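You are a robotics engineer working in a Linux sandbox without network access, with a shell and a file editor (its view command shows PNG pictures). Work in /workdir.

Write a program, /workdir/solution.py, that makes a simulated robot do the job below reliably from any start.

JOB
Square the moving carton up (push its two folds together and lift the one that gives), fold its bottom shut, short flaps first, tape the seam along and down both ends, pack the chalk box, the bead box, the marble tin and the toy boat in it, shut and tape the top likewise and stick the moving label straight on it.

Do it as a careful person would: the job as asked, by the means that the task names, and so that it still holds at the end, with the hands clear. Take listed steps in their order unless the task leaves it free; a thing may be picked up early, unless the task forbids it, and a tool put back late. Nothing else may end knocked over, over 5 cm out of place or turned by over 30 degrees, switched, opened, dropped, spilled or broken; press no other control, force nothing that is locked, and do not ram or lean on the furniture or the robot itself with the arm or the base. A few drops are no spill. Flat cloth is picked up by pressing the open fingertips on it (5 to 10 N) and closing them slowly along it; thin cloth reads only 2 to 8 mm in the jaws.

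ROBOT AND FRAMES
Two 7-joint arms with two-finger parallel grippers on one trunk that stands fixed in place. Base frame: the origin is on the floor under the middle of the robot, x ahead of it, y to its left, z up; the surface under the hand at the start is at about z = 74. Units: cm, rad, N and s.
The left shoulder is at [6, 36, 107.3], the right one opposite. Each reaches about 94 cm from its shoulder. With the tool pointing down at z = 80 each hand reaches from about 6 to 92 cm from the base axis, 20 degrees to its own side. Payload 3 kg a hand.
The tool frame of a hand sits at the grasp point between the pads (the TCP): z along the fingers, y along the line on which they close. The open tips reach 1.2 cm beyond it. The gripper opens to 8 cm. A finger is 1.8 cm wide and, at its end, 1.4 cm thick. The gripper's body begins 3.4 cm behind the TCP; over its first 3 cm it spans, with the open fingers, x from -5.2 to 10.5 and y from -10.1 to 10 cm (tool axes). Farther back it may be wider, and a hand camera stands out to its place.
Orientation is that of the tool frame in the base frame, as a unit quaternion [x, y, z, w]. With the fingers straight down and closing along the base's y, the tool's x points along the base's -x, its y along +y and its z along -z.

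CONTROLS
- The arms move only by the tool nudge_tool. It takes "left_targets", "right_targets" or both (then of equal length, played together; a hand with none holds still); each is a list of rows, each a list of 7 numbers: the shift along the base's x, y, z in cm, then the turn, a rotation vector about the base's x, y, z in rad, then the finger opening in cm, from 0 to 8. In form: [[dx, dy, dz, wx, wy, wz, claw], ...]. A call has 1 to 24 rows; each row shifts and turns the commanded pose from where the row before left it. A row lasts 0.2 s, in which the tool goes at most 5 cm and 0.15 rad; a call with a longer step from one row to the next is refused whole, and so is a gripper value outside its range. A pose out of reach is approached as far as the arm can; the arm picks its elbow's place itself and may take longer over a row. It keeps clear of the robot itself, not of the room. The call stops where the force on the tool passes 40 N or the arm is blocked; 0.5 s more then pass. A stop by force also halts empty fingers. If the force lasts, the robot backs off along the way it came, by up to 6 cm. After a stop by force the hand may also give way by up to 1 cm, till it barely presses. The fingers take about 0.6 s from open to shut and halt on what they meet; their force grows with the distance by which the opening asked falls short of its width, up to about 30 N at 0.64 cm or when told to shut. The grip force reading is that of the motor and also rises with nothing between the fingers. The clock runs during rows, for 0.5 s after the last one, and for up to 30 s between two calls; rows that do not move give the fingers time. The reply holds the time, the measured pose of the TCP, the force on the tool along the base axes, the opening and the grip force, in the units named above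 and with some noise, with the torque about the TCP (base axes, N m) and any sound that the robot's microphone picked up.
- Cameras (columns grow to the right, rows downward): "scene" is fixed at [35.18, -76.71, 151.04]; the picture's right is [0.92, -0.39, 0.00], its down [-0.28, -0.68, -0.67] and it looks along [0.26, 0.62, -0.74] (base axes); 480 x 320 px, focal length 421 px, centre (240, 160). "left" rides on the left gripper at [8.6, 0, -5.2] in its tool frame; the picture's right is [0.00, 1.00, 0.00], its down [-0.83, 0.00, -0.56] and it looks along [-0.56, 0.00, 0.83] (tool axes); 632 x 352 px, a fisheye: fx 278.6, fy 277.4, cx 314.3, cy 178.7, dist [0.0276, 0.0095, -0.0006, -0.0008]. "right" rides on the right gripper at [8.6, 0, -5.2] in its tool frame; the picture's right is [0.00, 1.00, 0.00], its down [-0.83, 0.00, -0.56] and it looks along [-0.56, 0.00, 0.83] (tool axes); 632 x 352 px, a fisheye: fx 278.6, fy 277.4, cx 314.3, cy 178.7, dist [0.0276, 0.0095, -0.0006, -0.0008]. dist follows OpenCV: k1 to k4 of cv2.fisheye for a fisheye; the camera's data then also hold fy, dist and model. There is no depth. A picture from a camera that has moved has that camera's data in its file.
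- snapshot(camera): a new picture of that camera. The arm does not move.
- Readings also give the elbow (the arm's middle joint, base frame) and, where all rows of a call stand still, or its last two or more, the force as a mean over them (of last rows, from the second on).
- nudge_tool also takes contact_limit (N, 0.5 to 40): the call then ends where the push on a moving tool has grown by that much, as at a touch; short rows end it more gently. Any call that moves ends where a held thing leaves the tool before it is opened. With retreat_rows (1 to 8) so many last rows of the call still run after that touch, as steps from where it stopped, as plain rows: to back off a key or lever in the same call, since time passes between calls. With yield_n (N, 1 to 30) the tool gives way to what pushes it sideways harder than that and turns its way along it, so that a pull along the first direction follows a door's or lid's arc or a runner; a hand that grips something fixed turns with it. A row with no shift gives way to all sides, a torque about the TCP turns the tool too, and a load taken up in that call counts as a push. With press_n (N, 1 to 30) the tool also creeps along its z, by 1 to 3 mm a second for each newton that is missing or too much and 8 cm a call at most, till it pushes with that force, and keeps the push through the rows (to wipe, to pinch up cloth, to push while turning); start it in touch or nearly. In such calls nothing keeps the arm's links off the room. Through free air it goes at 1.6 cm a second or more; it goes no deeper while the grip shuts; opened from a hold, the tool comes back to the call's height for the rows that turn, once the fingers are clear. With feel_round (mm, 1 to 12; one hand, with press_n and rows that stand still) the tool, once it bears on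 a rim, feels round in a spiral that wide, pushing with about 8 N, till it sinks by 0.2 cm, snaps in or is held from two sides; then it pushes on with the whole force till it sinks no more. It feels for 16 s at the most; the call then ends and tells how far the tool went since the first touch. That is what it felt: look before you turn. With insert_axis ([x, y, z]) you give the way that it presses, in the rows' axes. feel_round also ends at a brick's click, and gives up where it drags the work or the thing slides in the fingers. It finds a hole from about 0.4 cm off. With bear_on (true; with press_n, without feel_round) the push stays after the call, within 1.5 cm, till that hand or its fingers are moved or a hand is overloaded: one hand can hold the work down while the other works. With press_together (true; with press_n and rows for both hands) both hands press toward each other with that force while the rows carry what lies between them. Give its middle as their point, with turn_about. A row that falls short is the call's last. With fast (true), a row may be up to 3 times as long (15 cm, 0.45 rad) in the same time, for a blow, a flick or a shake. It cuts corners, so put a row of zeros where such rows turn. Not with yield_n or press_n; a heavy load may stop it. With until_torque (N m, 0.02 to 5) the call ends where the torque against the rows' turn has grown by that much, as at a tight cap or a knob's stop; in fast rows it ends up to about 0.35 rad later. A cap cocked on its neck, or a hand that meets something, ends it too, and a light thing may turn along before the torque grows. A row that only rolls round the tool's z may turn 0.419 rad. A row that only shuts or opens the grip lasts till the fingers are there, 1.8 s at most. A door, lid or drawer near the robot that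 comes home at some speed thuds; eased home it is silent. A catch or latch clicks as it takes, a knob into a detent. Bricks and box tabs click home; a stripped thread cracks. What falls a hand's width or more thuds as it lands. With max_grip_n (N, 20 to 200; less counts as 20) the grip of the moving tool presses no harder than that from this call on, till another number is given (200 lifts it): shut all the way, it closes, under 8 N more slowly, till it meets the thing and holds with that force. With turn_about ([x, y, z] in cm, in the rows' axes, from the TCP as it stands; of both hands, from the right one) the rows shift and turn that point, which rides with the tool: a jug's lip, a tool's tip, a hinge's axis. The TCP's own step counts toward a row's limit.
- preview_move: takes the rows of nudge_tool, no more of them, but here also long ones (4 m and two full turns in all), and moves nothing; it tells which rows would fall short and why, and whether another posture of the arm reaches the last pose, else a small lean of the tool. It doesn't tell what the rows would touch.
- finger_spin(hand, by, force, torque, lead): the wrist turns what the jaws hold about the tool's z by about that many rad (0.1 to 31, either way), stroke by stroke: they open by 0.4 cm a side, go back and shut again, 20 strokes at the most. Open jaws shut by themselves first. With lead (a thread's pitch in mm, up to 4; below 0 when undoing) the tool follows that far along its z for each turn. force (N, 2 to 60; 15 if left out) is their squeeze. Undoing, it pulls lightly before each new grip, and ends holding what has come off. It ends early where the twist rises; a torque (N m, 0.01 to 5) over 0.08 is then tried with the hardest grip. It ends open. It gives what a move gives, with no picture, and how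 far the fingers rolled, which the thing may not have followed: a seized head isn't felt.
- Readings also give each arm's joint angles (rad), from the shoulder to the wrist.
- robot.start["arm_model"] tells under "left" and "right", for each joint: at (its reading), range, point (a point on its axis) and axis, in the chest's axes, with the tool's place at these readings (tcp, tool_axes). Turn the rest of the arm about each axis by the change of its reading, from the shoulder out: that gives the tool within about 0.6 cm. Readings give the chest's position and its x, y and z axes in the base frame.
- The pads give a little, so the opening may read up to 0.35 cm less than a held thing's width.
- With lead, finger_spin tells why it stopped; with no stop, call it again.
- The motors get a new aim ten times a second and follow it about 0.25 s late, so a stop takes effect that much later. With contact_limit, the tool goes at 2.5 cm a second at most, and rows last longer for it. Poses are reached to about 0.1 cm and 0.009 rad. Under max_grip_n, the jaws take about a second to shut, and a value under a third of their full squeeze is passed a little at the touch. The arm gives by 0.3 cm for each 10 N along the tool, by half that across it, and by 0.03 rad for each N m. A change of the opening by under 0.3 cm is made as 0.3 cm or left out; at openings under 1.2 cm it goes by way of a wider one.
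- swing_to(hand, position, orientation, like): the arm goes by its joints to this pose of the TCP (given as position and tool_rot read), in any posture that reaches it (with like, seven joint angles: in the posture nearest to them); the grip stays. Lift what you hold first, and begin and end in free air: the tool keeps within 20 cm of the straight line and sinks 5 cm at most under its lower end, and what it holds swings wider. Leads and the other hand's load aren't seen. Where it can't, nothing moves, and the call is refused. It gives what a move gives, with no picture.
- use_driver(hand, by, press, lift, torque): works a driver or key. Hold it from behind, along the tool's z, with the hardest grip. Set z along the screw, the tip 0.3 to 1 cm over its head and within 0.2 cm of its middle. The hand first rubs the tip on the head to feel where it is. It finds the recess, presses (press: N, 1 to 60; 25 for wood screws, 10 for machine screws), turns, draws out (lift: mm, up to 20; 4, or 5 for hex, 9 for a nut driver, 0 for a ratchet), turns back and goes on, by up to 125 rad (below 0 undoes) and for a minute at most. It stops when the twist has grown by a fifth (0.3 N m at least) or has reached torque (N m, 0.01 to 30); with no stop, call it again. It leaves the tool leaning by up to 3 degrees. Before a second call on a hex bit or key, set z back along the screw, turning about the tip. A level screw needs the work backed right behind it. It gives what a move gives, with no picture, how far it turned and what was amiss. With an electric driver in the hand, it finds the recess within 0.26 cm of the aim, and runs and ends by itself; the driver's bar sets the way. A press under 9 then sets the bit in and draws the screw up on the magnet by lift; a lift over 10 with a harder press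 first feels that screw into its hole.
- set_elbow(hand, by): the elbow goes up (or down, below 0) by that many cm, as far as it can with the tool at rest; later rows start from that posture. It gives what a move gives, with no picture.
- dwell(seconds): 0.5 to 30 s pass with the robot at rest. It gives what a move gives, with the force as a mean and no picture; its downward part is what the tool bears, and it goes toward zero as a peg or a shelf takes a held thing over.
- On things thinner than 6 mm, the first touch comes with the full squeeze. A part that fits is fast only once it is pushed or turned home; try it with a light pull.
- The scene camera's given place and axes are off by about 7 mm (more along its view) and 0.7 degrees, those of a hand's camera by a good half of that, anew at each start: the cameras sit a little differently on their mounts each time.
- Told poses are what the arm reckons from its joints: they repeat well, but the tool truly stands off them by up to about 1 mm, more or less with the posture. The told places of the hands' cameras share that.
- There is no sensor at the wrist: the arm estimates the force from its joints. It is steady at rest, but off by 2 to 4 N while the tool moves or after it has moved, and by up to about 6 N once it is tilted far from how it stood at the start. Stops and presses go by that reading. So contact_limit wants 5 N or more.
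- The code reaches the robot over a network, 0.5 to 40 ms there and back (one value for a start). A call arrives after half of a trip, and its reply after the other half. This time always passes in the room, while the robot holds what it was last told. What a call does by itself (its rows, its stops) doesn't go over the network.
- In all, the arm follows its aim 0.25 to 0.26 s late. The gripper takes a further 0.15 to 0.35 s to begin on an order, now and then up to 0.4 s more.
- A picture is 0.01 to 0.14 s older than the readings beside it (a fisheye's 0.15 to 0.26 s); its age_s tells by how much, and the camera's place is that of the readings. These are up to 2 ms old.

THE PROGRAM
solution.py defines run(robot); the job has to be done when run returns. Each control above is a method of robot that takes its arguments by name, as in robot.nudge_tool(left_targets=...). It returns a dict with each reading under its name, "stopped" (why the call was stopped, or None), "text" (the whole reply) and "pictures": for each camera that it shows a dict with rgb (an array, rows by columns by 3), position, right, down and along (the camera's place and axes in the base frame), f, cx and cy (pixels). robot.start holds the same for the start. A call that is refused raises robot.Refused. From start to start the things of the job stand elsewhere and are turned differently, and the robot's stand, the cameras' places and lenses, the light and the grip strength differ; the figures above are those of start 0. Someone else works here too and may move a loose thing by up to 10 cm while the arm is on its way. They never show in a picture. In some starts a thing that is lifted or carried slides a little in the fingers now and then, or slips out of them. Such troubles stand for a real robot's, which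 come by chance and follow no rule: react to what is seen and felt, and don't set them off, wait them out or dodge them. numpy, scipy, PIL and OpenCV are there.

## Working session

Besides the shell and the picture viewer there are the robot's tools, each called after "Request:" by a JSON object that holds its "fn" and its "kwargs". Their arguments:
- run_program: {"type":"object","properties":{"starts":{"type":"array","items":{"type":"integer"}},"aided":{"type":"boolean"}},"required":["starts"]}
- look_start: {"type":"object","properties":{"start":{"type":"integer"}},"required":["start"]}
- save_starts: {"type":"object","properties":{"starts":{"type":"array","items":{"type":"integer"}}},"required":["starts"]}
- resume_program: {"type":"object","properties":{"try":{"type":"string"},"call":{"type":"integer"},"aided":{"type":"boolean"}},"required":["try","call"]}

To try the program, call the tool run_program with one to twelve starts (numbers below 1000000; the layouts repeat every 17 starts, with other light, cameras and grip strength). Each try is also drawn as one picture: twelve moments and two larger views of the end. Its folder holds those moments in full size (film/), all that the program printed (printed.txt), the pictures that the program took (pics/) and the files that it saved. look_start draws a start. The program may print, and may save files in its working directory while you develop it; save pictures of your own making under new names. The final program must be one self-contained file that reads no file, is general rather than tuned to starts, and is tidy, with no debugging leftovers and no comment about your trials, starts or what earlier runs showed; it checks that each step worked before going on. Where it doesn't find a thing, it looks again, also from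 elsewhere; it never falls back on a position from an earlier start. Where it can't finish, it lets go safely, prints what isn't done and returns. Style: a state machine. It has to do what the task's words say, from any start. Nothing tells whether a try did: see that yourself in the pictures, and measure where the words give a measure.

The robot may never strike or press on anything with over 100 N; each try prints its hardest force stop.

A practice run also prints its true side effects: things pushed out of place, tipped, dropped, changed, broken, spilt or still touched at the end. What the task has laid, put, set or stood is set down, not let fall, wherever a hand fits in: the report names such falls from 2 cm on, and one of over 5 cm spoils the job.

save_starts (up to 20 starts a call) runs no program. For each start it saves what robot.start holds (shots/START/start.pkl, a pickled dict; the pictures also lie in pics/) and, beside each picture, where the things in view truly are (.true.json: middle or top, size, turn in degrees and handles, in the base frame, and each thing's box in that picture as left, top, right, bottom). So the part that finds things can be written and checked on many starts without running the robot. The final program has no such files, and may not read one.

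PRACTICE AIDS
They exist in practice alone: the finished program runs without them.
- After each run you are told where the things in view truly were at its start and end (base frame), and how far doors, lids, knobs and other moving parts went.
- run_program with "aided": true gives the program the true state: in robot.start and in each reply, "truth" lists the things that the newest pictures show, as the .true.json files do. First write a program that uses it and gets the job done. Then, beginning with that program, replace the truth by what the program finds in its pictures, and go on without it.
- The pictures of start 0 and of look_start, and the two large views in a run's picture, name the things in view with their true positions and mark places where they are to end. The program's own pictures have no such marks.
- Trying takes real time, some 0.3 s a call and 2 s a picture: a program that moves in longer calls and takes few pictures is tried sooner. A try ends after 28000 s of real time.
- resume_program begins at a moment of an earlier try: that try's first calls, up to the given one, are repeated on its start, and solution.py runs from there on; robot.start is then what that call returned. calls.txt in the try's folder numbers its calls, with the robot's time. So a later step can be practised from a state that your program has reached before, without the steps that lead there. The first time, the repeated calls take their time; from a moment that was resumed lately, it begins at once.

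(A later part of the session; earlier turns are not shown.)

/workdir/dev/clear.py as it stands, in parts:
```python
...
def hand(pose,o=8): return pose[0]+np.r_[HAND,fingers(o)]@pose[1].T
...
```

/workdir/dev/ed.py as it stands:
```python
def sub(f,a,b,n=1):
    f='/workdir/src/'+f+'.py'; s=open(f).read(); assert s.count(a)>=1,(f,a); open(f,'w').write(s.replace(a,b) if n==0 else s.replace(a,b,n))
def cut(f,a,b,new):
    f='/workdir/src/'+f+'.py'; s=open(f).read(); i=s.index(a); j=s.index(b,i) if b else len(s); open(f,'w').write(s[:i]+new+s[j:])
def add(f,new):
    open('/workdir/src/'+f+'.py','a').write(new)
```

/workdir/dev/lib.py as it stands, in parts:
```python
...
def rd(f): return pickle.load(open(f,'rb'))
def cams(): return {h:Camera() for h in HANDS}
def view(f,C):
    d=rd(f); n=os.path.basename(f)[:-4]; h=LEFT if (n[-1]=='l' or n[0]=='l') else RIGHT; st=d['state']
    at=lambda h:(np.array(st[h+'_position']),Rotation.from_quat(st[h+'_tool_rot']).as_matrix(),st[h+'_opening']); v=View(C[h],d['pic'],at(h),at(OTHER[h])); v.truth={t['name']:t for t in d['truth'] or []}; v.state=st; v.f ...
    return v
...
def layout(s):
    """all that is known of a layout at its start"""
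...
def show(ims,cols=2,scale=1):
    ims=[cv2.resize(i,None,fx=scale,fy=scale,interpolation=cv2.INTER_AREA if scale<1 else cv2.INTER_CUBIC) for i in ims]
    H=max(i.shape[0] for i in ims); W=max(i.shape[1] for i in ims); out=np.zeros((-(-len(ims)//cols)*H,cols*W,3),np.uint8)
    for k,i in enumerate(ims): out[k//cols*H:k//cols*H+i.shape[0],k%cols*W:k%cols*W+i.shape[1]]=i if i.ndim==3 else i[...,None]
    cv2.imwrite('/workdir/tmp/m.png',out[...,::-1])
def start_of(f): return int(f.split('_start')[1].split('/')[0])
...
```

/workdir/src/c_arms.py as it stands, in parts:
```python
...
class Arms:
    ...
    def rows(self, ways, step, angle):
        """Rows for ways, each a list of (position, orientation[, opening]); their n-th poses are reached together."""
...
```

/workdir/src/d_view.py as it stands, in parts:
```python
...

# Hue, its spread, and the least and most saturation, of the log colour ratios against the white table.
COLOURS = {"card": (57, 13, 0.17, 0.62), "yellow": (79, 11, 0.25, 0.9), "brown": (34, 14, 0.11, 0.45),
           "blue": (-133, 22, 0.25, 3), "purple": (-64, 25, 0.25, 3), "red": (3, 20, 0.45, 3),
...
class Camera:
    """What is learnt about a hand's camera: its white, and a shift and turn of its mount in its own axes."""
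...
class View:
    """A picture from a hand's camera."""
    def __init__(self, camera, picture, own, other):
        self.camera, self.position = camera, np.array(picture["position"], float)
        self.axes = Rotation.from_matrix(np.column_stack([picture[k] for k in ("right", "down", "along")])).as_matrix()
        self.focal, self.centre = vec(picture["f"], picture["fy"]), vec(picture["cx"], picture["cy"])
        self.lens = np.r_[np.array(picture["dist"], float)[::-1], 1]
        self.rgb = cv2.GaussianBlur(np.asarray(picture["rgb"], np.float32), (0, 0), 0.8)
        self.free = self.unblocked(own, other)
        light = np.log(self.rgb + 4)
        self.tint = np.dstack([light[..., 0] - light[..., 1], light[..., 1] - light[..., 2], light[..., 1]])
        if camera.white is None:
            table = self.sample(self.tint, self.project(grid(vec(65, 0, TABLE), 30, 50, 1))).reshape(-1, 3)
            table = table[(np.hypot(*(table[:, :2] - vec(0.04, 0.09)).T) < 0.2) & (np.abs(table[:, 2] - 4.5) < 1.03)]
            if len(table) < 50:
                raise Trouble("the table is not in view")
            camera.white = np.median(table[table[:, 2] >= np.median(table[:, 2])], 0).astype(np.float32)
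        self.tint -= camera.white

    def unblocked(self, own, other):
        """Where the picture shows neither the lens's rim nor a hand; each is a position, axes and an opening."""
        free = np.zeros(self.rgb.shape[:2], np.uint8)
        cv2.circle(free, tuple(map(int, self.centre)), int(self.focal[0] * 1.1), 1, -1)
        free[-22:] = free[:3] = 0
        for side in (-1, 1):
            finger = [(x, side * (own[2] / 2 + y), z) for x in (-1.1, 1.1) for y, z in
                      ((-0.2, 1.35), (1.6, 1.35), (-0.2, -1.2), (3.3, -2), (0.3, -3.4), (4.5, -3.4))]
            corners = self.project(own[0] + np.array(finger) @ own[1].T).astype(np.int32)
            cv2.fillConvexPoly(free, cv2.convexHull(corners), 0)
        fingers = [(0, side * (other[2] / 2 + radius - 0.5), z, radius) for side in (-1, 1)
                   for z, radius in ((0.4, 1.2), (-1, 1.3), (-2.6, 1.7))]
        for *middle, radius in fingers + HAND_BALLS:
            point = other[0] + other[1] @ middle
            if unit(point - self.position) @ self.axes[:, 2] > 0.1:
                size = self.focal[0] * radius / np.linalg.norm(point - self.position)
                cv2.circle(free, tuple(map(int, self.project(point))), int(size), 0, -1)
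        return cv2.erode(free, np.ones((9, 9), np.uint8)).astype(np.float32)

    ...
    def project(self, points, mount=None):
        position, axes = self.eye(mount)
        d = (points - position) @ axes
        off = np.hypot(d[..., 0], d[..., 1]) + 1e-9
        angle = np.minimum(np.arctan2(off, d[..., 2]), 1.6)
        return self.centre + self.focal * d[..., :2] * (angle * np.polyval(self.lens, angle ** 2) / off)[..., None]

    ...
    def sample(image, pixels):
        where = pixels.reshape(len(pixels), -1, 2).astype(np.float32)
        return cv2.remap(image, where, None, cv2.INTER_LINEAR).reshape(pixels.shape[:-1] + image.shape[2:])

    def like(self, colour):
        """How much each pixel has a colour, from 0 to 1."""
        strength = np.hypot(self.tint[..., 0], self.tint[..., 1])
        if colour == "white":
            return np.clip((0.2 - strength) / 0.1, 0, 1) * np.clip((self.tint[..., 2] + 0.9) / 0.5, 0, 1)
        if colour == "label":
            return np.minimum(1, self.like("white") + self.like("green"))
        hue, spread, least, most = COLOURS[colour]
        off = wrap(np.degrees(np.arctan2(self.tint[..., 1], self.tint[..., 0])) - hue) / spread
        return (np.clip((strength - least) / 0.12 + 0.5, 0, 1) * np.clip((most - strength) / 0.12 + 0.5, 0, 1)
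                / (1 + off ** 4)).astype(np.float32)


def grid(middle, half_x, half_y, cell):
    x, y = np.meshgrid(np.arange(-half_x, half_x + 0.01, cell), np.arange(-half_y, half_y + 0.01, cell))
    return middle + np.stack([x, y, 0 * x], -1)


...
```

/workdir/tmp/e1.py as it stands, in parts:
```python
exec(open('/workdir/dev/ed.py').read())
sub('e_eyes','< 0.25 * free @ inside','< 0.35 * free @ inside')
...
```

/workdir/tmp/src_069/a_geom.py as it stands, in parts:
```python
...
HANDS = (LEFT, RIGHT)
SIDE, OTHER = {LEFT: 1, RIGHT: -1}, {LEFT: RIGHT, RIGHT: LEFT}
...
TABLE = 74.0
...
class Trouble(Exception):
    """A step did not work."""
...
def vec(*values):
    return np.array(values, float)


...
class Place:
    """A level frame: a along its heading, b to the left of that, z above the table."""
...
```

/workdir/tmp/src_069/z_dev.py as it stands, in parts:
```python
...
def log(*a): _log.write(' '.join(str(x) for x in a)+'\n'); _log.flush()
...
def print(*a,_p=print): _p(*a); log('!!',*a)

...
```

View /workdir/tmp/m.png

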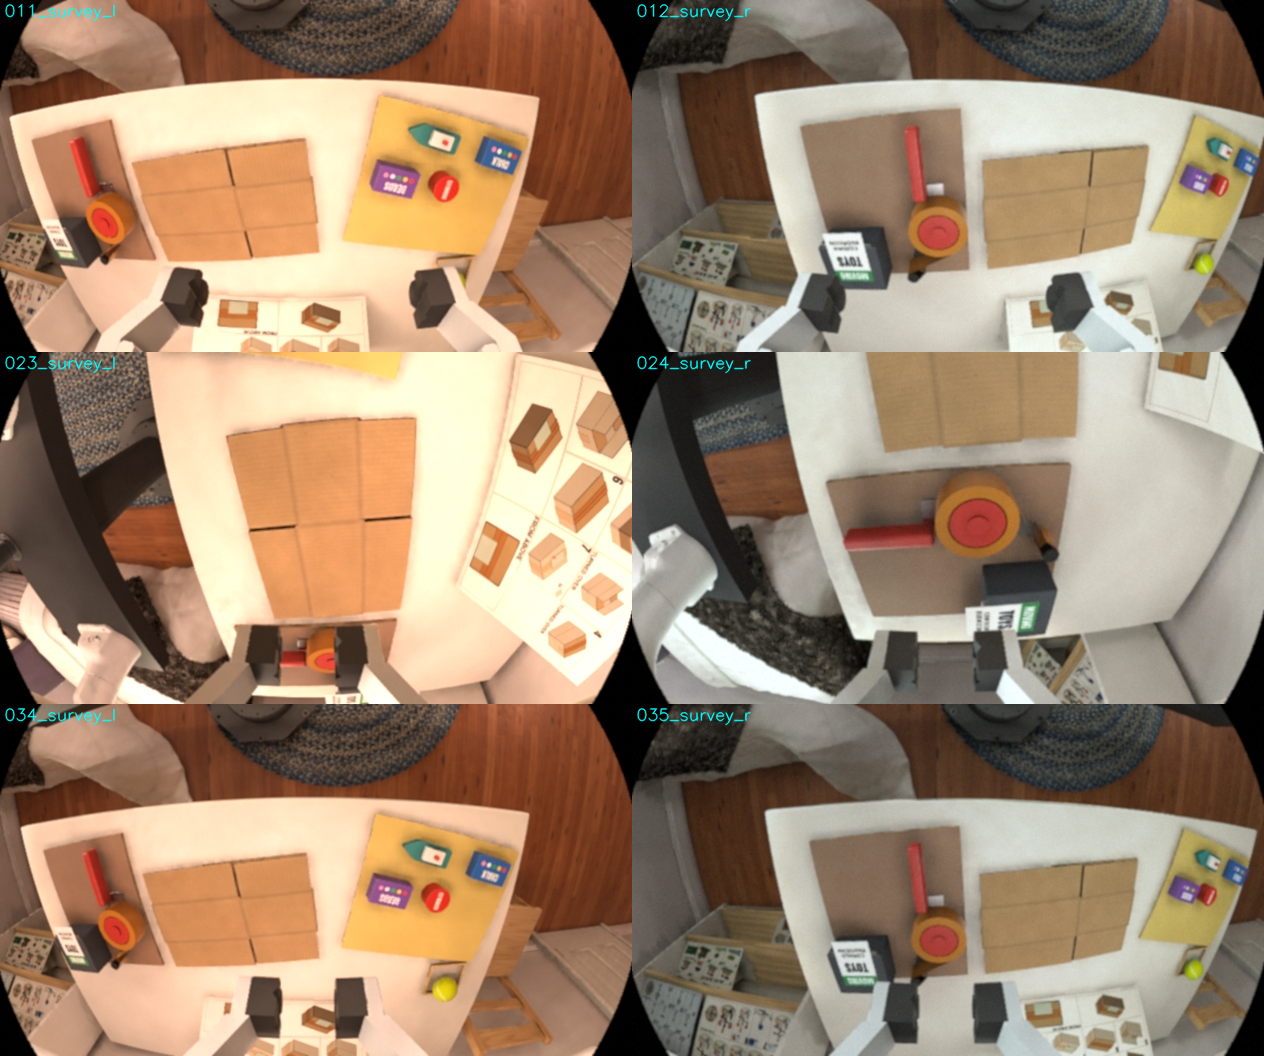

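```bash
cd /workdir && cat > tmp/t12.py <<'E'
exec(open('/workdir/dev/lib.py').read())
seen=set(); rows=[]
for d in sorted(glob.glob('runs/0[5-7]*_start*'),reverse=True):
    s=start_of(d+'/')
    fs=sorted(glob.glob(d+'/0[0-9][0-9]_survey_?.pkl'))
    if s in seen or len(fs)<4: continue
    seen.add(s); C=cams()
    for f in fs[:2]:
        try: v=view(f,C)
        except Exception as e: print(f,e); continue
        t=v.truth.get('moving carton')
        if not t: continue
        P=Place(*t['centre'][:2],t['yaw']); px=v.project(np.array([[P(a,b,0.8) for a in np.arange(-8,24,1.)] for b in np.arange(-11,11,1.)])); ok=v.sample(v.free,px)>.9
        card=np.median(v.sample(v.tint,px)[ok],0); rgb=np.median(v.sample(v.rgb,px)[ok],0)
        tp=v.project(grid(vec(65,0,TABLE),30,50,1)); T=v.sample(v.tint,tp).reshape(-1,3); R=v.sample(v.rgb,tp).reshape(-1,3); m=(np.hypot(T[:,0],T[:,1])<.1)&(np.abs(T[:,2])<.15)
        rows.append((np.degrees(np.arctan2(card[1],card[0])),'%d %s hue %.0f sat %.2f val %.2f'%(s,v.hand[0],np.degrees(np.arctan2(card[1],card[0])),np.hypot(*card[:2]),card[2]),rgb.round().tolist(),np.median(R[m],0).round().tolist(),C[v.hand].white.round(2).tolist()))
rows.sort()
print(len(rows))
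for r in rows[:12]+rows[-6:]: print(r[1],r[2],r[3],['%.2f'%x for x in r[4]])
print('brightest'); 
for r in sorted(rows,key=lambda r:-max(r[3]))[:14]: print(r[1],r[2],r[3],['%.2f'%x for x in r[4]])
print('darkest'); 
for r in sorted(rows,key=lambda r:max(r[3]))[:5]: print(r[1],r[2],r[3],['%.2f'%x for x in r[4]])
E
python3 tmp/t12.py; ls shots | wc -l
```

```text
25
39 r hue 55 sat 0.34 val -0.51 [143.0, 110.0, 72.0] [192.0, 182.0, 159.0] ['0.05', '0.13', '5.25']
61 r hue 55 sat 0.34 val -0.48 [133.0, 105.0, 71.0] [175.0, 168.0, 154.0] ['0.04', '0.09', '5.17']
39 l hue 56 sat 0.34 val -0.48 [158.0, 128.0, 86.0] [210.0, 206.0, 186.0] ['0.02', '0.10', '5.36']
36 l hue 56 sat 0.33 val -0.48 [163.0, 129.0, 89.0] [213.0, 204.0, 188.0] ['0.04', '0.08', '5.37']
73 r hue 56 sat 0.34 val -0.46 [151.0, 119.0, 81.0] [198.0, 188.0, 172.0] ['0.05', '0.09', '5.28']
36 r hue 57 sat 0.33 val -0.45 [147.0, 118.0, 81.0] [189.0, 182.0, 168.0] ['0.03', '0.08', '5.26']
86 r hue 57 sat 0.32 val -0.43 [152.0, 126.0, 91.0] [195.0, 195.0, 187.0] ['0.01', '0.05', '5.30']
86 l hue 57 sat 0.33 val -0.44 [151.0, 117.0, 81.0] [196.0, 184.0, 171.0] ['0.07', '0.08', '5.23']
42 r hue 57 sat 0.33 val -0.42 [179.0, 148.0, 104.0] [230.0, 229.0, 216.0] ['0.01', '0.06', '5.44']
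73 l hue 57 sat 0.34 val -0.47 [153.0, 126.0, 88.0] [202.0, 200.0, 187.0] ['0.01', '0.07', '5.34']
61 l hue 57 sat 0.34 val -0.45 [136.0, 109.0, 73.0] [175.0, 172.0, 155.0] ['0.02', '0.10', '5.18']
103 r hue 57 sat 0.34 val -0.44 [143.0, 116.0, 80.0] [186.0, 183.0, 171.0] ['0.02', '0.07', '5.22']
42 l hue 58 sat 0.33 val -0.43 [160.0, 131.0, 89.0] [206.0, 204.0, 187.0] ['0.01', '0.09', '5.33']
56 l hue 58 sat 0.34 val -0.43 [163.0, 133.0, 94.0] [209.0, 205.0, 194.0] ['0.02', '0.05', '5.35']
35 r hue 58 sat 0.34 val -0.40 [166.0, 140.0, 95.0] [210.0, 212.0, 196.0] ['-0.01', '0.09', '5.37']
35 l hue 58 sat 0.34 val -0.41 [170.0, 137.0, 88.0] [215.0, 208.0, 181.0] ['0.03', '0.14', '5.35']
34 r hue 58 sat 0.35 val -0.43 [162.0, 126.0, 79.0] [205.0, 191.0, 164.0] ['0.06', '0.15', '5.29']
34 l hue 58 sat 0.35 val -0.43 [151.0, 114.0, 69.0] [190.0, 173.0, 143.0] ['0.09', '0.18', '5.20']
brightest
56 r hue 57 sat 0.32 val -0.33 [199.0, 165.0, 117.0] [252.0, 251.0, 236.0] ['0.01', '0.06', '5.46']
81 r hue 57 sat 0.34 val -0.44 [182.0, 142.0, 94.0] [235.0, 219.0, 196.0] ['0.07', '0.11', '5.42']
42 r hue 57 sat 0.33 val -0.42 [179.0, 148.0, 104.0] [230.0, 229.0, 216.0] ['0.01', '0.06', '5.44']
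81 l hue 57 sat 0.34 val -0.45 [167.0, 134.0, 92.0] [219.0, 209.0, 194.0] ['0.04', '0.07', '5.38']
35 l hue 58 sat 0.34 val -0.41 [170.0, 137.0, 88.0] [215.0, 208.0, 181.0] ['0.03', '0.14', '5.35']
36 l hue 56 sat 0.33 val -0.48 [163.0, 129.0, 89.0] [213.0, 204.0, 188.0] ['0.04', '0.08', '5.37']
35 r hue 58 sat 0.34 val -0.40 [166.0, 140.0, 95.0] [210.0, 212.0, 196.0] ['-0.01', '0.09', '5.37']
39 l hue 56 sat 0.34 val -0.48 [158.0, 128.0, 86.0] [210.0, 206.0, 186.0] ['0.02', '0.10', '5.36']
56 l hue 58 sat 0.34 val -0.43 [163.0, 133.0, 94.0] [209.0, 205.0, 194.0] ['0.02', '0.05', '5.35']
42 l hue 58 sat 0.33 val -0.43 [160.0, 131.0, 89.0] [206.0, 204.0, 187.0] ['0.01', '0.09', '5.33']
94 l hue 57 sat 0.34 val -0.43 [162.0, 127.0, 80.0] [205.0, 194.0, 165.0] ['0.05', '0.16', '5.31']
34 r hue 58 sat 0.35 val -0.43 [162.0, 126.0, 79.0] [205.0, 191.0, 164.0] ['0.06', '0.15', '5.29']
40 l hue 57 sat 0.33 val -0.41 [162.0, 134.0, 94.0] [204.0, 202.0, 190.0] ['0.00', '0.07', '5.34']
73 l hue 57 sat 0.34 val -0.47 [153.0, 126.0, 88.0] [202.0, 200.0, 187.0] ['0.01', '0.07', '5.34']
darkest
61 r hue 55 sat 0.34 val -0.48 [133.0, 105.0, 71.0] [175.0, 168.0, 154.0] ['0.04', '0.09', '5.17']
61 l hue 57 sat 0.34 val -0.45 [136.0, 109.0, 73.0] [175.0, 172.0, 155.0] ['0.02', '0.10', '5.18']
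103 r hue 57 sat 0.34 val -0.44 [143.0, 116.0, 80.0] [186.0, 183.0, 171.0] ['0.02', '0.07', '5.22']
36 r hue 57 sat 0.33 val -0.45 [147.0, 118.0, 81.0] [189.0, 182.0, 168.0] ['0.03', '0.08', '5.26']
40 r hue 57 sat 0.34 val -0.42 [152.0, 120.0, 80.0] [190.0, 182.0, 164.0] ['0.04', '0.10', '5.24']
17
```

Request:
{"fn": "save_starts", "kwargs": {"starts": [200,201,202,203,204,205,206,207,208,209,210,211,212,213,214,215,216,217,218,219]}}

```text
shots/200: start.pkl, pics/000_scene.true.json, pics/000_right.true.json, pics/000_left.true.json
shots/201: start.pkl, pics/000_scene.true.json, pics/000_right.true.json, pics/000_left.true.json
shots/202: start.pkl, pics/000_scene.true.json, pics/000_right.true.json, pics/000_left.true.json
shots/203: start.pkl, pics/000_scene.true.json, pics/000_right.true.json, pics/000_left.true.json
shots/204: start.pkl, pics/000_scene.true.json, pics/000_right.true.json, pics/000_left.true.json
shots/205: start.pkl, pics/000_scene.true.json, pics/000_right.true.json, pics/000_left.true.json
shots/206: start.pkl, pics/000_scene.true.json, pics/000_right.true.json, pics/000_left.true.json
shots/207: start.pkl, pics/000_scene.true.json, pics/000_right.true.json, pics/000_left.true.json
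shots/208: start.pkl, pics/000_scene.true.json, pics/000_right.true.json, pics/000_left.true.json
shots/209: start.pkl, pics/000_scene.true.json, pics/000_right.true.json, pics/000_left.true.json
shots/210: start.pkl, pics/000_scene.true.json, pics/000_right.true.json, pics/000_left.true.json
shots/211: start.pkl, pics/000_scene.true.json, pics/000_right.true.json, pics/000_left.true.json
shots/212: start.pkl, pics/000_scene.true.json, pics/000_right.true.json, pics/000_left.true.json
shots/213: start.pkl, pics/000_scene.true.json, pics/000_right.true.json, pics/000_left.true.json
shots/214: start.pkl, pics/000_scene.true.json, pics/000_right.true.json, pics/000_left.true.json
shots/215: start.pkl, pics/000_scene.true.json, pics/000_right.true.json, pics/000_left.true.json
shots/216: start.pkl, pics/000_scene.true.json, pics/000_right.true.json, pics/000_left.true.json
shots/217: start.pkl, pics/000_scene.true.json, pics/000_right.true.json, pics/000_left.true.json
shots/218: start.pkl, pics/000_scene.true.json, pics/000_right.true.json, pics/000_left.true.json
shots/219: start.pkl, pics/000_scene.true.json, pics/000_right.true.json, pics/000_left.true.json
```

```bash
cd /workdir && cat > tmp/t12.py <<'E'
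exec(open('/workdir/dev/lib.py').read())
seen=set(); rows=[]
for d in sorted(glob.glob('runs/0[5-7]*_start*'),reverse=True):
    s=start_of(d+'/')
    fs=sorted(glob.glob(d+'/0[0-9][0-9]_survey_?.pkl'))
    if s in seen or len(fs)<4: continue
    seen.add(s); C=cams(); t=layout(s)['moving carton']
    for f in fs[:2]:
        try: v=view(f,C)
        except Exception as e: print(f,e); continue
        P=Place(*t['centre'][:2],t['yaw']); px=v.project(np.array([[P(a,b,0.8) for a in np.arange(-8,24,1.)] for b in np.arange(-11,11,1.)])); ok=v.sample(v.free,px)>.9
        card=np.median(v.sample(v.tint,px)[ok],0); rgb=np.median(v.sample(v.rgb,px)[ok],0)
        tp=v.project(grid(vec(65,0,TABLE),30,50,1)); T=v.sample(v.tint,tp).reshape(-1,3); R=v.sample(v.rgb,tp).reshape(-1,3); m=(np.hypot(T[:,0],T[:,1])<.1)&(np.abs(T[:,2])<.15)
        rows.append((np.degrees(np.arctan2(card[1],card[0])),'%d %s hue %.0f sat %.2f val %.2f'%(s,v.hand[0],np.degrees(np.arctan2(card[1],card[0])),np.hypot(*card[:2]),card[2]),rgb.round().tolist(),np.median(R[m],0).round().tolist(),C[v.hand].white.round(2).tolist(),card))
rows.sort(key=lambda r:r[0])
print(len(rows), np.median([r[5] for r in rows],0).round(3).tolist(), np.std([r[5] for r in rows],0).round(3).tolist())
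for r in rows[:5]+rows[-8:]: print(r[1],r[2],r[3],['%.2f'%x for x in r[4]])
print('brightest'); 
for r in sorted(rows,key=lambda r:-max(r[3]))[:12]: print(r[1],r[2],r[3],['%.2f'%x for x in r[4]])
print('darkest'); 
for r in sorted(rows,key=lambda r:max(r[3]))[:5]: print(r[1],r[2],r[3],['%.2f'%x for x in r[4]])
E
python3 tmp/t12.py
```

```text
96 [0.1860000044107437, 0.2800000011920929, -0.4339999854564667] [0.017999999225139618, 0.00800000037997961, 0.03400000184774399]
95 l hue 40 sat 0.46 val -0.44 [232.0, 154.0, 95.0] [255.0, 242.0, 204.0] ['0.05', '0.17', '5.51']
44 l hue 53 sat 0.35 val -0.50 [159.0, 116.0, 79.0] [214.0, 193.0, 175.0] ['0.09', '0.09', '5.29']
44 r hue 54 sat 0.34 val -0.48 [138.0, 111.0, 79.0] [184.0, 182.0, 172.0] ['0.01', '0.06', '5.23']
50 r hue 54 sat 0.35 val -0.45 [148.0, 119.0, 83.0] [191.0, 188.0, 173.0] ['0.01', '0.07', '5.26']
87 r hue 54 sat 0.32 val -0.47 [116.0, 91.0, 68.0] [152.0, 146.0, 144.0] ['0.04', '0.01', '5.03']
52 l hue 58 sat 0.34 val -0.38 [169.0, 138.0, 93.0] [207.0, 204.0, 185.0] ['0.02', '0.09', '5.34']
35 r hue 58 sat 0.34 val -0.40 [166.0, 140.0, 95.0] [210.0, 212.0, 196.0] ['-0.01', '0.09', '5.37']
88 l hue 58 sat 0.34 val -0.36 [168.0, 149.0, 106.0] [202.0, 215.0, 206.0] ['-0.06', '0.04', '5.39']
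88 r hue 58 sat 0.35 val -0.42 [166.0, 133.0, 87.0] [205.0, 199.0, 176.0] ['0.03', '0.11', '5.34']
52 r hue 58 sat 0.34 val -0.39 [174.0, 142.0, 95.0] [213.0, 210.0, 189.0] ['0.02', '0.10', '5.37']
35 l hue 58 sat 0.34 val -0.41 [170.0, 137.0, 88.0] [215.0, 208.0, 181.0] ['0.03', '0.14', '5.35']
34 r hue 58 sat 0.35 val -0.43 [162.0, 126.0, 79.0] [205.0, 191.0, 164.0] ['0.06', '0.15', '5.29']
34 l hue 58 sat 0.35 val -0.43 [151.0, 114.0, 69.0] [190.0, 173.0, 143.0] ['0.09', '0.18', '5.20']
brightest
95 l hue 40 sat 0.46 val -0.44 [232.0, 154.0, 95.0] [255.0, 242.0, 204.0] ['0.05', '0.17', '5.51']
53 l hue 56 sat 0.32 val -0.33 [213.0, 170.0, 122.0] [254.0, 253.0, 244.0] ['0.05', '0.06', '5.49']
56 r hue 57 sat 0.32 val -0.33 [199.0, 165.0, 117.0] [252.0, 251.0, 236.0] ['0.01', '0.06', '5.46']
100 r hue 56 sat 0.34 val -0.37 [203.0, 158.0, 107.0] [246.0, 232.0, 211.0] ['0.06', '0.10', '5.46']
57 r hue 57 sat 0.34 val -0.42 [192.0, 143.0, 93.0] [241.0, 217.0, 188.0] ['0.10', '0.14', '5.41']
79 r hue 57 sat 0.33 val -0.34 [195.0, 156.0, 110.0] [240.0, 230.0, 215.0] ['0.04', '0.07', '5.42']
53 r hue 57 sat 0.32 val -0.44 [178.0, 144.0, 103.0] [235.0, 227.0, 216.0] ['0.03', '0.05', '5.44']
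81 r hue 57 sat 0.34 val -0.44 [182.0, 142.0, 94.0] [235.0, 219.0, 196.0] ['0.07', '0.11', '5.42']
75 r hue 58 sat 0.33 val -0.43 [186.0, 143.0, 96.0] [235.0, 217.0, 194.0] ['0.08', '0.11', '5.42']
42 r hue 57 sat 0.33 val -0.42 [179.0, 148.0, 104.0] [230.0, 229.0, 216.0] ['0.01', '0.06', '5.44']
75 l hue 58 sat 0.33 val -0.41 [183.0, 148.0, 102.0] [230.0, 224.0, 205.0] ['0.03', '0.09', '5.44']
46 l hue 57 sat 0.33 val -0.43 [178.0, 143.0, 98.0] [229.0, 220.0, 202.0] ['0.04', '0.08', '5.42']
darkest
99 r hue 54 sat 0.35 val -0.48 [99.0, 79.0, 54.0] [128.0, 126.0, 115.0] ['0.01', '0.08', '4.90']
87 r hue 54 sat 0.32 val -0.47 [116.0, 91.0, 68.0] [152.0, 146.0, 144.0] ['0.04', '0.01', '5.03']
94 r hue 57 sat 0.35 val -0.44 [119.0, 98.0, 64.0] [152.0, 152.0, 135.0] ['-0.00', '0.11', '5.06']
37 r hue 54 sat 0.36 val -0.46 [128.0, 100.0, 68.0] [161.0, 157.0, 145.0] ['0.02', '0.08', '5.10']
50 l hue 54 sat 0.35 val -0.44 [133.0, 107.0, 75.0] [167.0, 164.0, 155.0] ['0.01', '0.05', '5.16']
```

Request:
{"fn": "save_starts", "kwargs": {"starts": [220,221,222,223,224,225,226,227,228,229,230,231,232,233,234,235,236,237,238,239]}}

```text
shots/220: start.pkl, pics/000_scene.true.json, pics/000_right.true.json, pics/000_left.true.json
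shots/221: start.pkl, pics/000_scene.true.json, pics/000_right.true.json, pics/000_left.true.json
shots/222: start.pkl, pics/000_scene.true.json, pics/000_right.true.json, pics/000_left.true.json
shots/223: start.pkl, pics/000_scene.true.json, pics/000_right.true.json, pics/000_left.true.json
shots/224: start.pkl, pics/000_scene.true.json, pics/000_right.true.json, pics/000_left.true.json
shots/225: start.pkl, pics/000_scene.true.json, pics/000_right.true.json, pics/000_left.true.json
shots/226: start.pkl, pics/000_scene.true.json, pics/000_right.true.json, pics/000_left.true.json
shots/227: start.pkl, pics/000_scene.true.json, pics/000_right.true.json, pics/000_left.true.json
shots/228: start.pkl, pics/000_scene.true.json, pics/000_right.true.json, pics/000_left.true.json
shots/229: start.pkl, pics/000_scene.true.json, pics/000_right.true.json, pics/000_left.true.json
shots/230: start.pkl, pics/000_scene.true.json, pics/000_right.true.json, pics/000_left.true.json
shots/231: start.pkl, pics/000_scene.true.json, pics/000_right.true.json, pics/000_left.true.json
shots/232: start.pkl, pics/000_scene.true.json, pics/000_right.true.json, pics/000_left.true.json
shots/233: start.pkl, pics/000_scene.true.json, pics/000_right.true.json, pics/000_left.true.json
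shots/234: start.pkl, pics/000_scene.true.json, pics/000_right.true.json, pics/000_left.true.json
shots/235: start.pkl, pics/000_scene.true.json, pics/000_right.true.json, pics/000_left.true.json
shots/236: start.pkl, pics/000_scene.true.json, pics/000_right.true.json, pics/000_left.true.json
shots/237: start.pkl, pics/000_scene.true.json, pics/000_right.true.json, pics/000_left.true.json
shots/238: start.pkl, pics/000_scene.true.json, pics/000_right.true.json, pics/000_left.true.json
shots/239: start.pkl, pics/000_scene.true.json, pics/000_right.true.json, pics/000_left.true.json
```

Request:
{"fn": "save_starts", "kwargs": {"starts": [240,241,242,243,244,245,246,247,248,249,250,251,252,253,254,255,256,257,258,259]}}

```text
shots/240: start.pkl, pics/000_scene.true.json, pics/000_right.true.json, pics/000_left.true.json
shots/241: start.pkl, pics/000_scene.true.json, pics/000_right.true.json, pics/000_left.true.json
shots/242: start.pkl, pics/000_scene.true.json, pics/000_right.true.json, pics/000_left.true.json
shots/243: start.pkl, pics/000_scene.true.json, pics/000_right.true.json, pics/000_left.true.json
shots/244: start.pkl, pics/000_scene.true.json, pics/000_right.true.json, pics/000_left.true.json
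shots/245: start.pkl, pics/000_scene.true.json, pics/000_right.true.json, pics/000_left.true.json
shots/246: start.pkl, pics/000_scene.true.json, pics/000_right.true.json, pics/000_left.true.json
shots/247: start.pkl, pics/000_scene.true.json, pics/000_right.true.json, pics/000_left.true.json
shots/248: start.pkl, pics/000_scene.true.json, pics/000_right.true.json, pics/000_left.true.json
shots/249: start.pkl, pics/000_scene.true.json, pics/000_right.true.json, pics/000_left.true.json
shots/250: start.pkl, pics/000_scene.true.json, pics/000_right.true.json, pics/000_left.true.json
shots/251: start.pkl, pics/000_scene.true.json, pics/000_right.true.json, pics/000_left.true.json
shots/252: start.pkl, pics/000_scene.true.json, pics/000_right.true.json, pics/000_left.true.json
shots/253: start.pkl, pics/000_scene.true.json, pics/000_right.true.json, pics/000_left.true.json
shots/254: start.pkl, pics/000_scene.true.json, pics/000_right.true.json, pics/000_left.true.json
shots/255: start.pkl, pics/000_scene.true.json, pics/000_right.true.json, pics/000_left.true.json
shots/256: start.pkl, pics/000_scene.true.json, pics/000_right.true.json, pics/000_left.true.json
shots/257: start.pkl, pics/000_scene.true.json, pics/000_right.true.json, pics/000_left.true.json
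shots/258: start.pkl, pics/000_scene.true.json, pics/000_right.true.json, pics/000_left.true.json
shots/259: start.pkl, pics/000_scene.true.json, pics/000_right.true.json, pics/000_left.true.json
```

Request:
{"fn": "save_starts", "kwargs": {"starts": [260,261,262,263,264,265,266,267,268,269,270,271,272,273,274,275,276,277,278,279]}}

```text
shots/260: start.pkl, pics/000_scene.true.json, pics/000_right.true.json, pics/000_left.true.json
shots/261: start.pkl, pics/000_scene.true.json, pics/000_right.true.json, pics/000_left.true.json
shots/262: start.pkl, pics/000_scene.true.json, pics/000_right.true.json, pics/000_left.true.json
shots/263: start.pkl, pics/000_scene.true.json, pics/000_right.true.json, pics/000_left.true.json
shots/264: start.pkl, pics/000_scene.true.json, pics/000_right.true.json, pics/000_left.true.json
shots/265: start.pkl, pics/000_scene.true.json, pics/000_right.true.json, pics/000_left.true.json
shots/266: start.pkl, pics/000_scene.true.json, pics/000_right.true.json, pics/000_left.true.json
shots/267: start.pkl, pics/000_scene.true.json, pics/000_right.true.json, pics/000_left.true.json
shots/268: start.pkl, pics/000_scene.true.json, pics/000_right.true.json, pics/000_left.true.json
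shots/269: start.pkl, pics/000_scene.true.json, pics/000_right.true.json, pics/000_left.true.json
shots/270: start.pkl, pics/000_scene.true.json, pics/000_right.true.json, pics/000_left.true.json
shots/271: start.pkl, pics/000_scene.true.json, pics/000_right.true.json, pics/000_left.true.json
shots/272: start.pkl, pics/000_scene.true.json, pics/000_right.true.json, pics/000_left.true.json
shots/273: start.pkl, pics/000_scene.true.json, pics/000_right.true.json, pics/000_left.true.json
shots/274: start.pkl, pics/000_scene.true.json, pics/000_right.true.json, pics/000_left.true.json
shots/275: start.pkl, pics/000_scene.true.json, pics/000_right.true.json, pics/000_left.true.json
shots/276: start.pkl, pics/000_scene.true.json, pics/000_right.true.json, pics/000_left.true.json
shots/277: start.pkl, pics/000_scene.true.json, pics/000_right.true.json, pics/000_left.true.json
shots/278: start.pkl, pics/000_scene.true.json, pics/000_right.true.json, pics/000_left.true.json
shots/279: start.pkl, pics/000_scene.true.json, pics/000_right.true.json, pics/000_left.true.json
```

Request:
{"fn": "save_starts", "kwargs": {"starts": [280,281,282,283,284,285,286,287,288,289,290,291,292,293,294,295,296,297,298,299]}}

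```text
shots/280: start.pkl, pics/000_scene.true.json, pics/000_right.true.json, pics/000_left.true.json
shots/281: start.pkl, pics/000_scene.true.json, pics/000_right.true.json, pics/000_left.true.json
shots/282: start.pkl, pics/000_scene.true.json, pics/000_right.true.json, pics/000_left.true.json
shots/283: start.pkl, pics/000_scene.true.json, pics/000_right.true.json, pics/000_left.true.json
shots/284: start.pkl, pics/000_scene.true.json, pics/000_right.true.json, pics/000_left.true.json
shots/285: start.pkl, pics/000_scene.true.json, pics/000_right.true.json, pics/000_left.true.json
shots/286: start.pkl, pics/000_scene.true.json, pics/000_right.true.json, pics/000_left.true.json
shots/287: start.pkl, pics/000_scene.true.json, pics/000_right.true.json, pics/000_left.true.json
shots/288: start.pkl, pics/000_scene.true.json, pics/000_right.true.json, pics/000_left.true.json
shots/289: start.pkl, pics/000_scene.true.json, pics/000_right.true.json, pics/000_left.true.json
shots/290: start.pkl, pics/000_scene.true.json, pics/000_right.true.json, pics/000_left.true.json
shots/291: start.pkl, pics/000_scene.true.json, pics/000_right.true.json, pics/000_left.true.json
shots/292: start.pkl, pics/000_scene.true.json, pics/000_right.true.json, pics/000_left.true.json
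shots/293: start.pkl, pics/000_scene.true.json, pics/000_right.true.json, pics/000_left.true.json
shots/294: start.pkl, pics/000_scene.true.json, pics/000_right.true.json, pics/000_left.true.json
shots/295: start.pkl, pics/000_scene.true.json, pics/000_right.true.json, pics/000_left.true.json
shots/296: start.pkl, pics/000_scene.true.json, pics/000_right.true.json, pics/000_left.true.json
shots/297: start.pkl, pics/000_scene.true.json, pics/000_right.true.json, pics/000_left.true.json
shots/298: start.pkl, pics/000_scene.true.json, pics/000_right.true.json, pics/000_left.true.json
shots/299: start.pkl, pics/000_scene.true.json, pics/000_right.true.json, pics/000_left.true.json
```

```bash
cd /workdir && cat > tmp/t13.py <<'E'
exec(open('/workdir/dev/lib.py').read())
LAY={k:layout(k)['moving carton'] for k in range(17)}
rows=[];ims={}
for d in sorted(glob.glob('shots/*')):
    s=int(d.split('/')[1]); st=rd(d+'/start.pkl'); t=LAY[s%17]
    at=lambda h:(np.array(st[h+'_position']),Rotation.from_quat(st[h+'_tool_rot']).as_matrix(),st[h+'_opening'])
    for h in HANDS:
        c=Camera(); c.white=np.zeros(3,np.float32); v=View(c,st['pictures'][h],at(h),at(OTHER[h]))
        P=Place(*t['centre'][:2],t['yaw']); px=v.project(np.array([[P(a,b,0.8) for a in np.arange(-8,24,1.)] for b in np.arange(-11,11,1.)])); ok=v.sample(v.free,px)>.9
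        if ok.sum()<30: continue
        card=np.median(v.sample(v.tint,px)[ok],0); rgb=np.median(v.sample(v.rgb,px)[ok],0)
        raw=np.asarray(st['pictures'][h]['rgb'],np.float32); noise=np.median(np.abs(v.sample(raw-cv2.GaussianBlur(raw,(0,0),1.5),px.round())[ok]))
        rows.append((s,h[0],*(card-vec(.186,.28,-.434)),*rgb,noise)); ims[s,h[0]]=st['pictures'][h]['rgb']
A=np.array([r[2:] for r in rows]); np.set_printoptions(precision=2)
print(len(A)); print(np.percentile(A,[0,1,5,25,50,75,95,99,100],axis=0))
pick=[]
for k,sg in ((0,1),(0,-1),(1,1),(1,-1),(2,1),(2,-1),(3,1),(6,1),(6,-1)):
    i=np.argsort(-sg*A[:,k])[:3]; print(k,sg,[(rows[j][:2],A[j].round(2).tolist()) for j in i[:2]]); pick.append(rows[i[0]][:2])
show([ims[p] for p in pick],3,.7)
E
python3 tmp/t13.py
```

```text
234
[[ -0.09  -0.05   4.85  97.6   78.67  54.     0.65]
 [ -0.06  -0.01   4.93 109.59  85.84  56.36   0.67]
 [ -0.02   0.02   5.06 123.13  98.3   68.2    0.73]
 [  0.02   0.06   5.19 143.77 112.37  76.39   0.93]
 [  0.04   0.08   5.28 157.17 123.35  84.61   1.1 ]
 [  0.06   0.11   5.38 168.98 137.16  92.92   1.38]
 [  0.1    0.16   5.52 195.3  157.55 106.88   1.69]
 [  0.12   0.17   5.59 210.45 168.97 119.49   1.86]
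 [  0.16   0.18   5.72 225.39 193.29 144.85   1.95]]
0 1 [((224, 'r'), [0.16, 0.16, 5.24, 168.08, 118.3, 74.86, 0.92]), ((284, 'r'), [0.15, 0.18, 5.17, 156.37, 109.95, 68.25, 0.99])]
0 -1 [((282, 'r'), [-0.09, -0.05, 5.63, 195.77, 176.95, 139.02, 1.18]), ((7, 'r'), [-0.07, 0.0, 5.28, 139.04, 123.21, 92.25, 1.26])]
1 1 [((211, 'l'), [0.12, 0.18, 5.25, 163.49, 119.36, 73.51, 1.33]), ((284, 'r'), [0.15, 0.18, 5.17, 156.37, 109.95, 68.25, 0.99])]
1 -1 [((282, 'l'), [-0.06, -0.05, 5.42, 162.85, 142.37, 111.77, 1.31]), ((282, 'r'), [-0.09, -0.05, 5.63, 195.77, 176.95, 139.02, 1.18])]
2 1 [((278, 'r'), [-0.06, 0.0, 5.72, 220.77, 193.29, 144.85, 1.08]), ((282, 'r'), [-0.09, -0.05, 5.63, 195.77, 176.95, 139.02, 1.18])]
2 -1 [((247, 'r'), [0.02, 0.07, 4.85, 97.6, 78.67, 54.2, 0.65]), ((277, 'r'), [0.12, 0.11, 4.88, 111.6, 81.05, 54.0, 1.4])]
3 1 [((299, 'r'), [0.12, 0.1, 5.56, 225.39, 163.97, 109.84, 1.43]), ((278, 'r'), [-0.06, 0.0, 5.72, 220.77, 193.29, 144.85, 1.08])]
6 1 [((289, 'l'), [0.03, 0.13, 5.53, 198.15, 158.98, 104.03, 1.95]), ((202, 'l'), [0.1, 0.15, 5.41, 189.56, 141.45, 90.56, 1.89])]
6 -1 [((247, 'r'), [0.02, 0.07, 4.85, 97.6, 78.67, 54.2, 0.65]), ((240, 'l'), [0.02, -0.0, 5.26, 148.98, 120.94, 90.71, 0.66])]
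```

View /workdir/tmp/m.png

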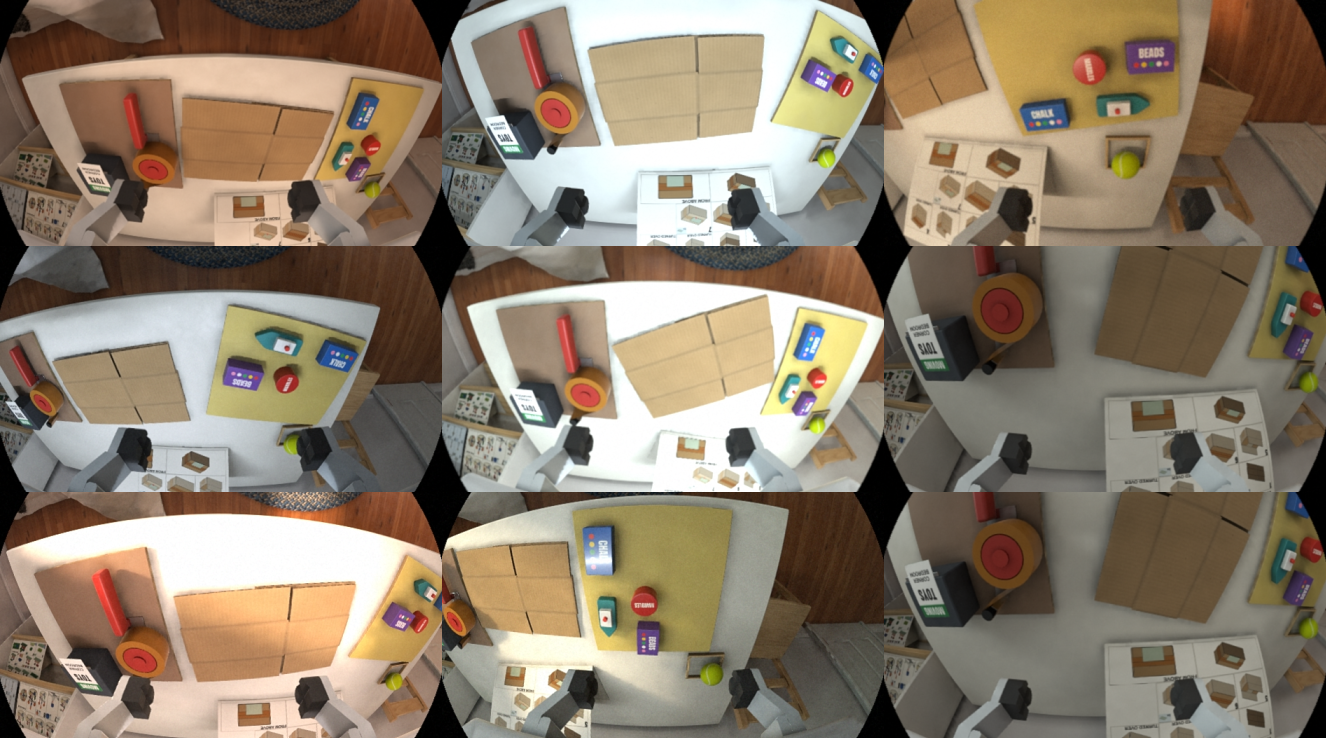

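```bash
cd /workdir && cat > tmp/t14.py <<'E'
exec(open('/workdir/dev/lib.py').read())
np.set_printoptions(precision=3)
LAY={k:layout(k) for k in range(17)}
R={n:[] for n in ('small yellow play board','small brown play board')}
for d in sorted(glob.glob('shots/2[0-5]*')):
    s=int(d.split('/')[1]); st=rd(d+'/start.pkl'); T=LAY[s%17]; t=T['moving carton']
    at=lambda h:(np.array(st[h+'_position']),Rotation.from_quat(st[h+'_tool_rot']).as_matrix(),st[h+'_opening'])
    for h in HANDS:
        c=Camera(); c.white=np.zeros(3,np.float32); v=View(c,st['pictures'][h],at(h),at(OTHER[h]))
        def med(t,A,B):
            P=Place(*t['centre'][:2],t['yaw']); px=v.project(np.array([[P(a,b,0.8) for a in A] for b in B])); ok=v.sample(v.free,px)>.9
            return np.median(v.sample(v.tint,px)[ok],0) if ok.sum()>150 else None
        card=med(t,np.arange(-8,24,1.),np.arange(-11,11,1.))
        for n in R:
            if n in T and card is not None and (m:=med(T[n],np.arange(-14,14,1.),np.arange(-14,14,1.))) is not None: R[n].append(m-card+vec(.186,.28,-.434))
for n in R: print(n,len(R[n]),np.median(R[n],0),np.percentile(R[n],[2,98],axis=0).tolist())
E
python3 tmp/t14.py
```

```text
small yellow play board 117 [ 0.099  0.473 -0.278] [[0.07180473482608796, 0.28762871503829956, -0.49496406936645504], [0.11000191187858581, 0.5076101064682007, -0.09989139938354497]]
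small brown play board 93 [ 0.19   0.132 -0.908] [[0.13714419102668762, 0.07950365006923678, -1.1684572067260741], [0.41794326937198634, 0.5133345699310303, -0.6897389450073241]]
```

```bash
cd /workdir && cp -r src tmp/src_070 && python3 - <<'E'
exec(open('/workdir/dev/ed.py').read())
sub('d_view','''# Hue, its spread, and the least and most saturation, of the log colour ratios against the white table.
''','''# A tint holds the logs of red over green, of green over blue and of green, all against the white table.
TINT = np.array([[1, 0, 0], [-1, 1, 1], [0, -1, 0]], np.float32)
CARD_TINT, YELLOW_TINT, BROWN_TINT = vec(0.186, 0.28, -0.43), vec(0.1, 0.475, -0.28), vec(0.19, 0.132, -0.9)
GLARE = 248

# The hue of a colour's tint, the hue's spread, and the least and most saturation.
''')
cut('d_view','''        light = np.log(self.rgb + 4)
''','''    def unblocked(''','''        light = np.log(self.rgb + 4)
        if camera.white is None:
            camera.white = self.balance(light)
        light -= camera.white @ np.linalg.inv(TINT)
        self.tint = np.where(self.rgb > GLARE, light.max(2, keepdims=True), light) @ TINT

    def balance(self, light):
        """The camera's white. The table may be too bright to show it, so it is told from the card."""
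        pixels = self.project(grid(vec(65, 0, TABLE), 32, 60, 1))
        tints = self.sample(light, pixels)[self.sample(self.free * (self.rgb.max(2) < GLARE), pixels) > 0.9] @ TINT
        near, casts = cKDTree(tints[:, :2]).query_ball_point, grid(vec(0.05, 0.08, 0), 0.24, 0.2, 0.01).reshape(-1, 3)
        votes = sum(np.sqrt(near((casts + tint)[:, :2], 0.03, return_length=True))
                    for tint in (0 * X, CARD_TINT, YELLOW_TINT, BROWN_TINT))
        card = tints[near((casts[np.argmax(votes)] + CARD_TINT)[:2], 0.05)]
        if len(card) < 150:
            raise Trouble("the carton is not in view")
        return (np.median(card, 0) - CARD_TINT).astype(np.float32)

''')
sub('d_view','''        strength = np.hypot(self.tint[..., 0], self.tint[..., 1])
        if colour == "white":
            return np.clip((0.2 - strength) / 0.1, 0, 1) * np.clip((self.tint[..., 2] + 0.9) / 0.5, 0, 1)
''','''        warm, sunny, bright = np.moveaxis(self.tint, 2, 0)
        if colour == "card":
            warm = np.where(self.rgb[..., 0] > GLARE, np.maximum(warm, sunny * CARD_TINT[0] / CARD_TINT[1]), warm)
        strength = np.hypot(warm, sunny)
        if colour == "white":
            return np.clip((0.2 - strength) / 0.1, 0, 1) * np.clip((bright + 0.9) / 0.5, 0, 1)
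''')
sub('d_view','np.arctan2(self.tint[..., 1], self.tint[..., 0])) - hue','np.arctan2(sunny, warm)) - hue')
E
cat > tmp/t15.py <<'E'
exec(open('/workdir/dev/lib.py').read())
np.set_printoptions(precision=2)
LAY={k:layout(k)['moving carton'] for k in range(17)}
out=[]
def test(s,h,v):
    t=LAY[s%17]; P=Place(*t['centre'][:2],t['yaw']); px=v.project(np.array([[P(a,b,0.8) for a in np.arange(-8,24,1.)] for b in np.arange(-11,11,1.)])); ok=v.sample(v.free,px)>.9
    if ok.sum()<30: return
    card=np.median(v.sample(v.tint,px)[ok],0)-CARD_TINT; out.append(card)
    if np.hypot(*card[:2])>.025 or abs(card[2])>.15: print(s,h,ok.sum(),card)
for d in sorted(glob.glob('shots/*')):
    s=int(d.split('/')[1]); st=rd(d+'/start.pkl')
    at=lambda h:(np.array(st[h+'_position']),Rotation.from_quat(st[h+'_tool_rot']).as_matrix(),st[h+'_opening'])
    for h in HANDS:
        try: test(s,h,View(Camera(),st['pictures'][h],at(h),at(OTHER[h])))
        except Trouble as e: print(s,h,e)
print(len(out),np.std(out,0)); out=[]; seen=set()
for d in sorted(glob.glob('runs/0[5-7]*_start*'),reverse=True):
    s=start_of(d+'/'); fs=sorted(glob.glob(d+'/0[0-9][0-9]_survey_?.pkl'))
    if s in seen or len(fs)<4: continue
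    seen.add(s)
    for f in fs[:2]:
        try: v=view(f,cams()); test(s,v.hand,v)
        except Trouble as e: print(s,f,e)
print(len(out),np.std(out,0),np.abs(out).max(0))
E
time python3 tmp/t15.py
```

```text
232 left 660 [0.02 0.04 0.09]
232 right 704 [0.03 0.04 0.1 ]
233 right 413 [0.02 0.02 0.08]
289 left 704 [0.01 0.03 0.11]
299 right 684 [-0.01  0.02  0.19]
234 [0.   0.   0.02]
96 [0. 0. 0.] [0.01 0.01 0.03]
real	0m16.634s
user	0m15.536s
sys	0m1.103s
```

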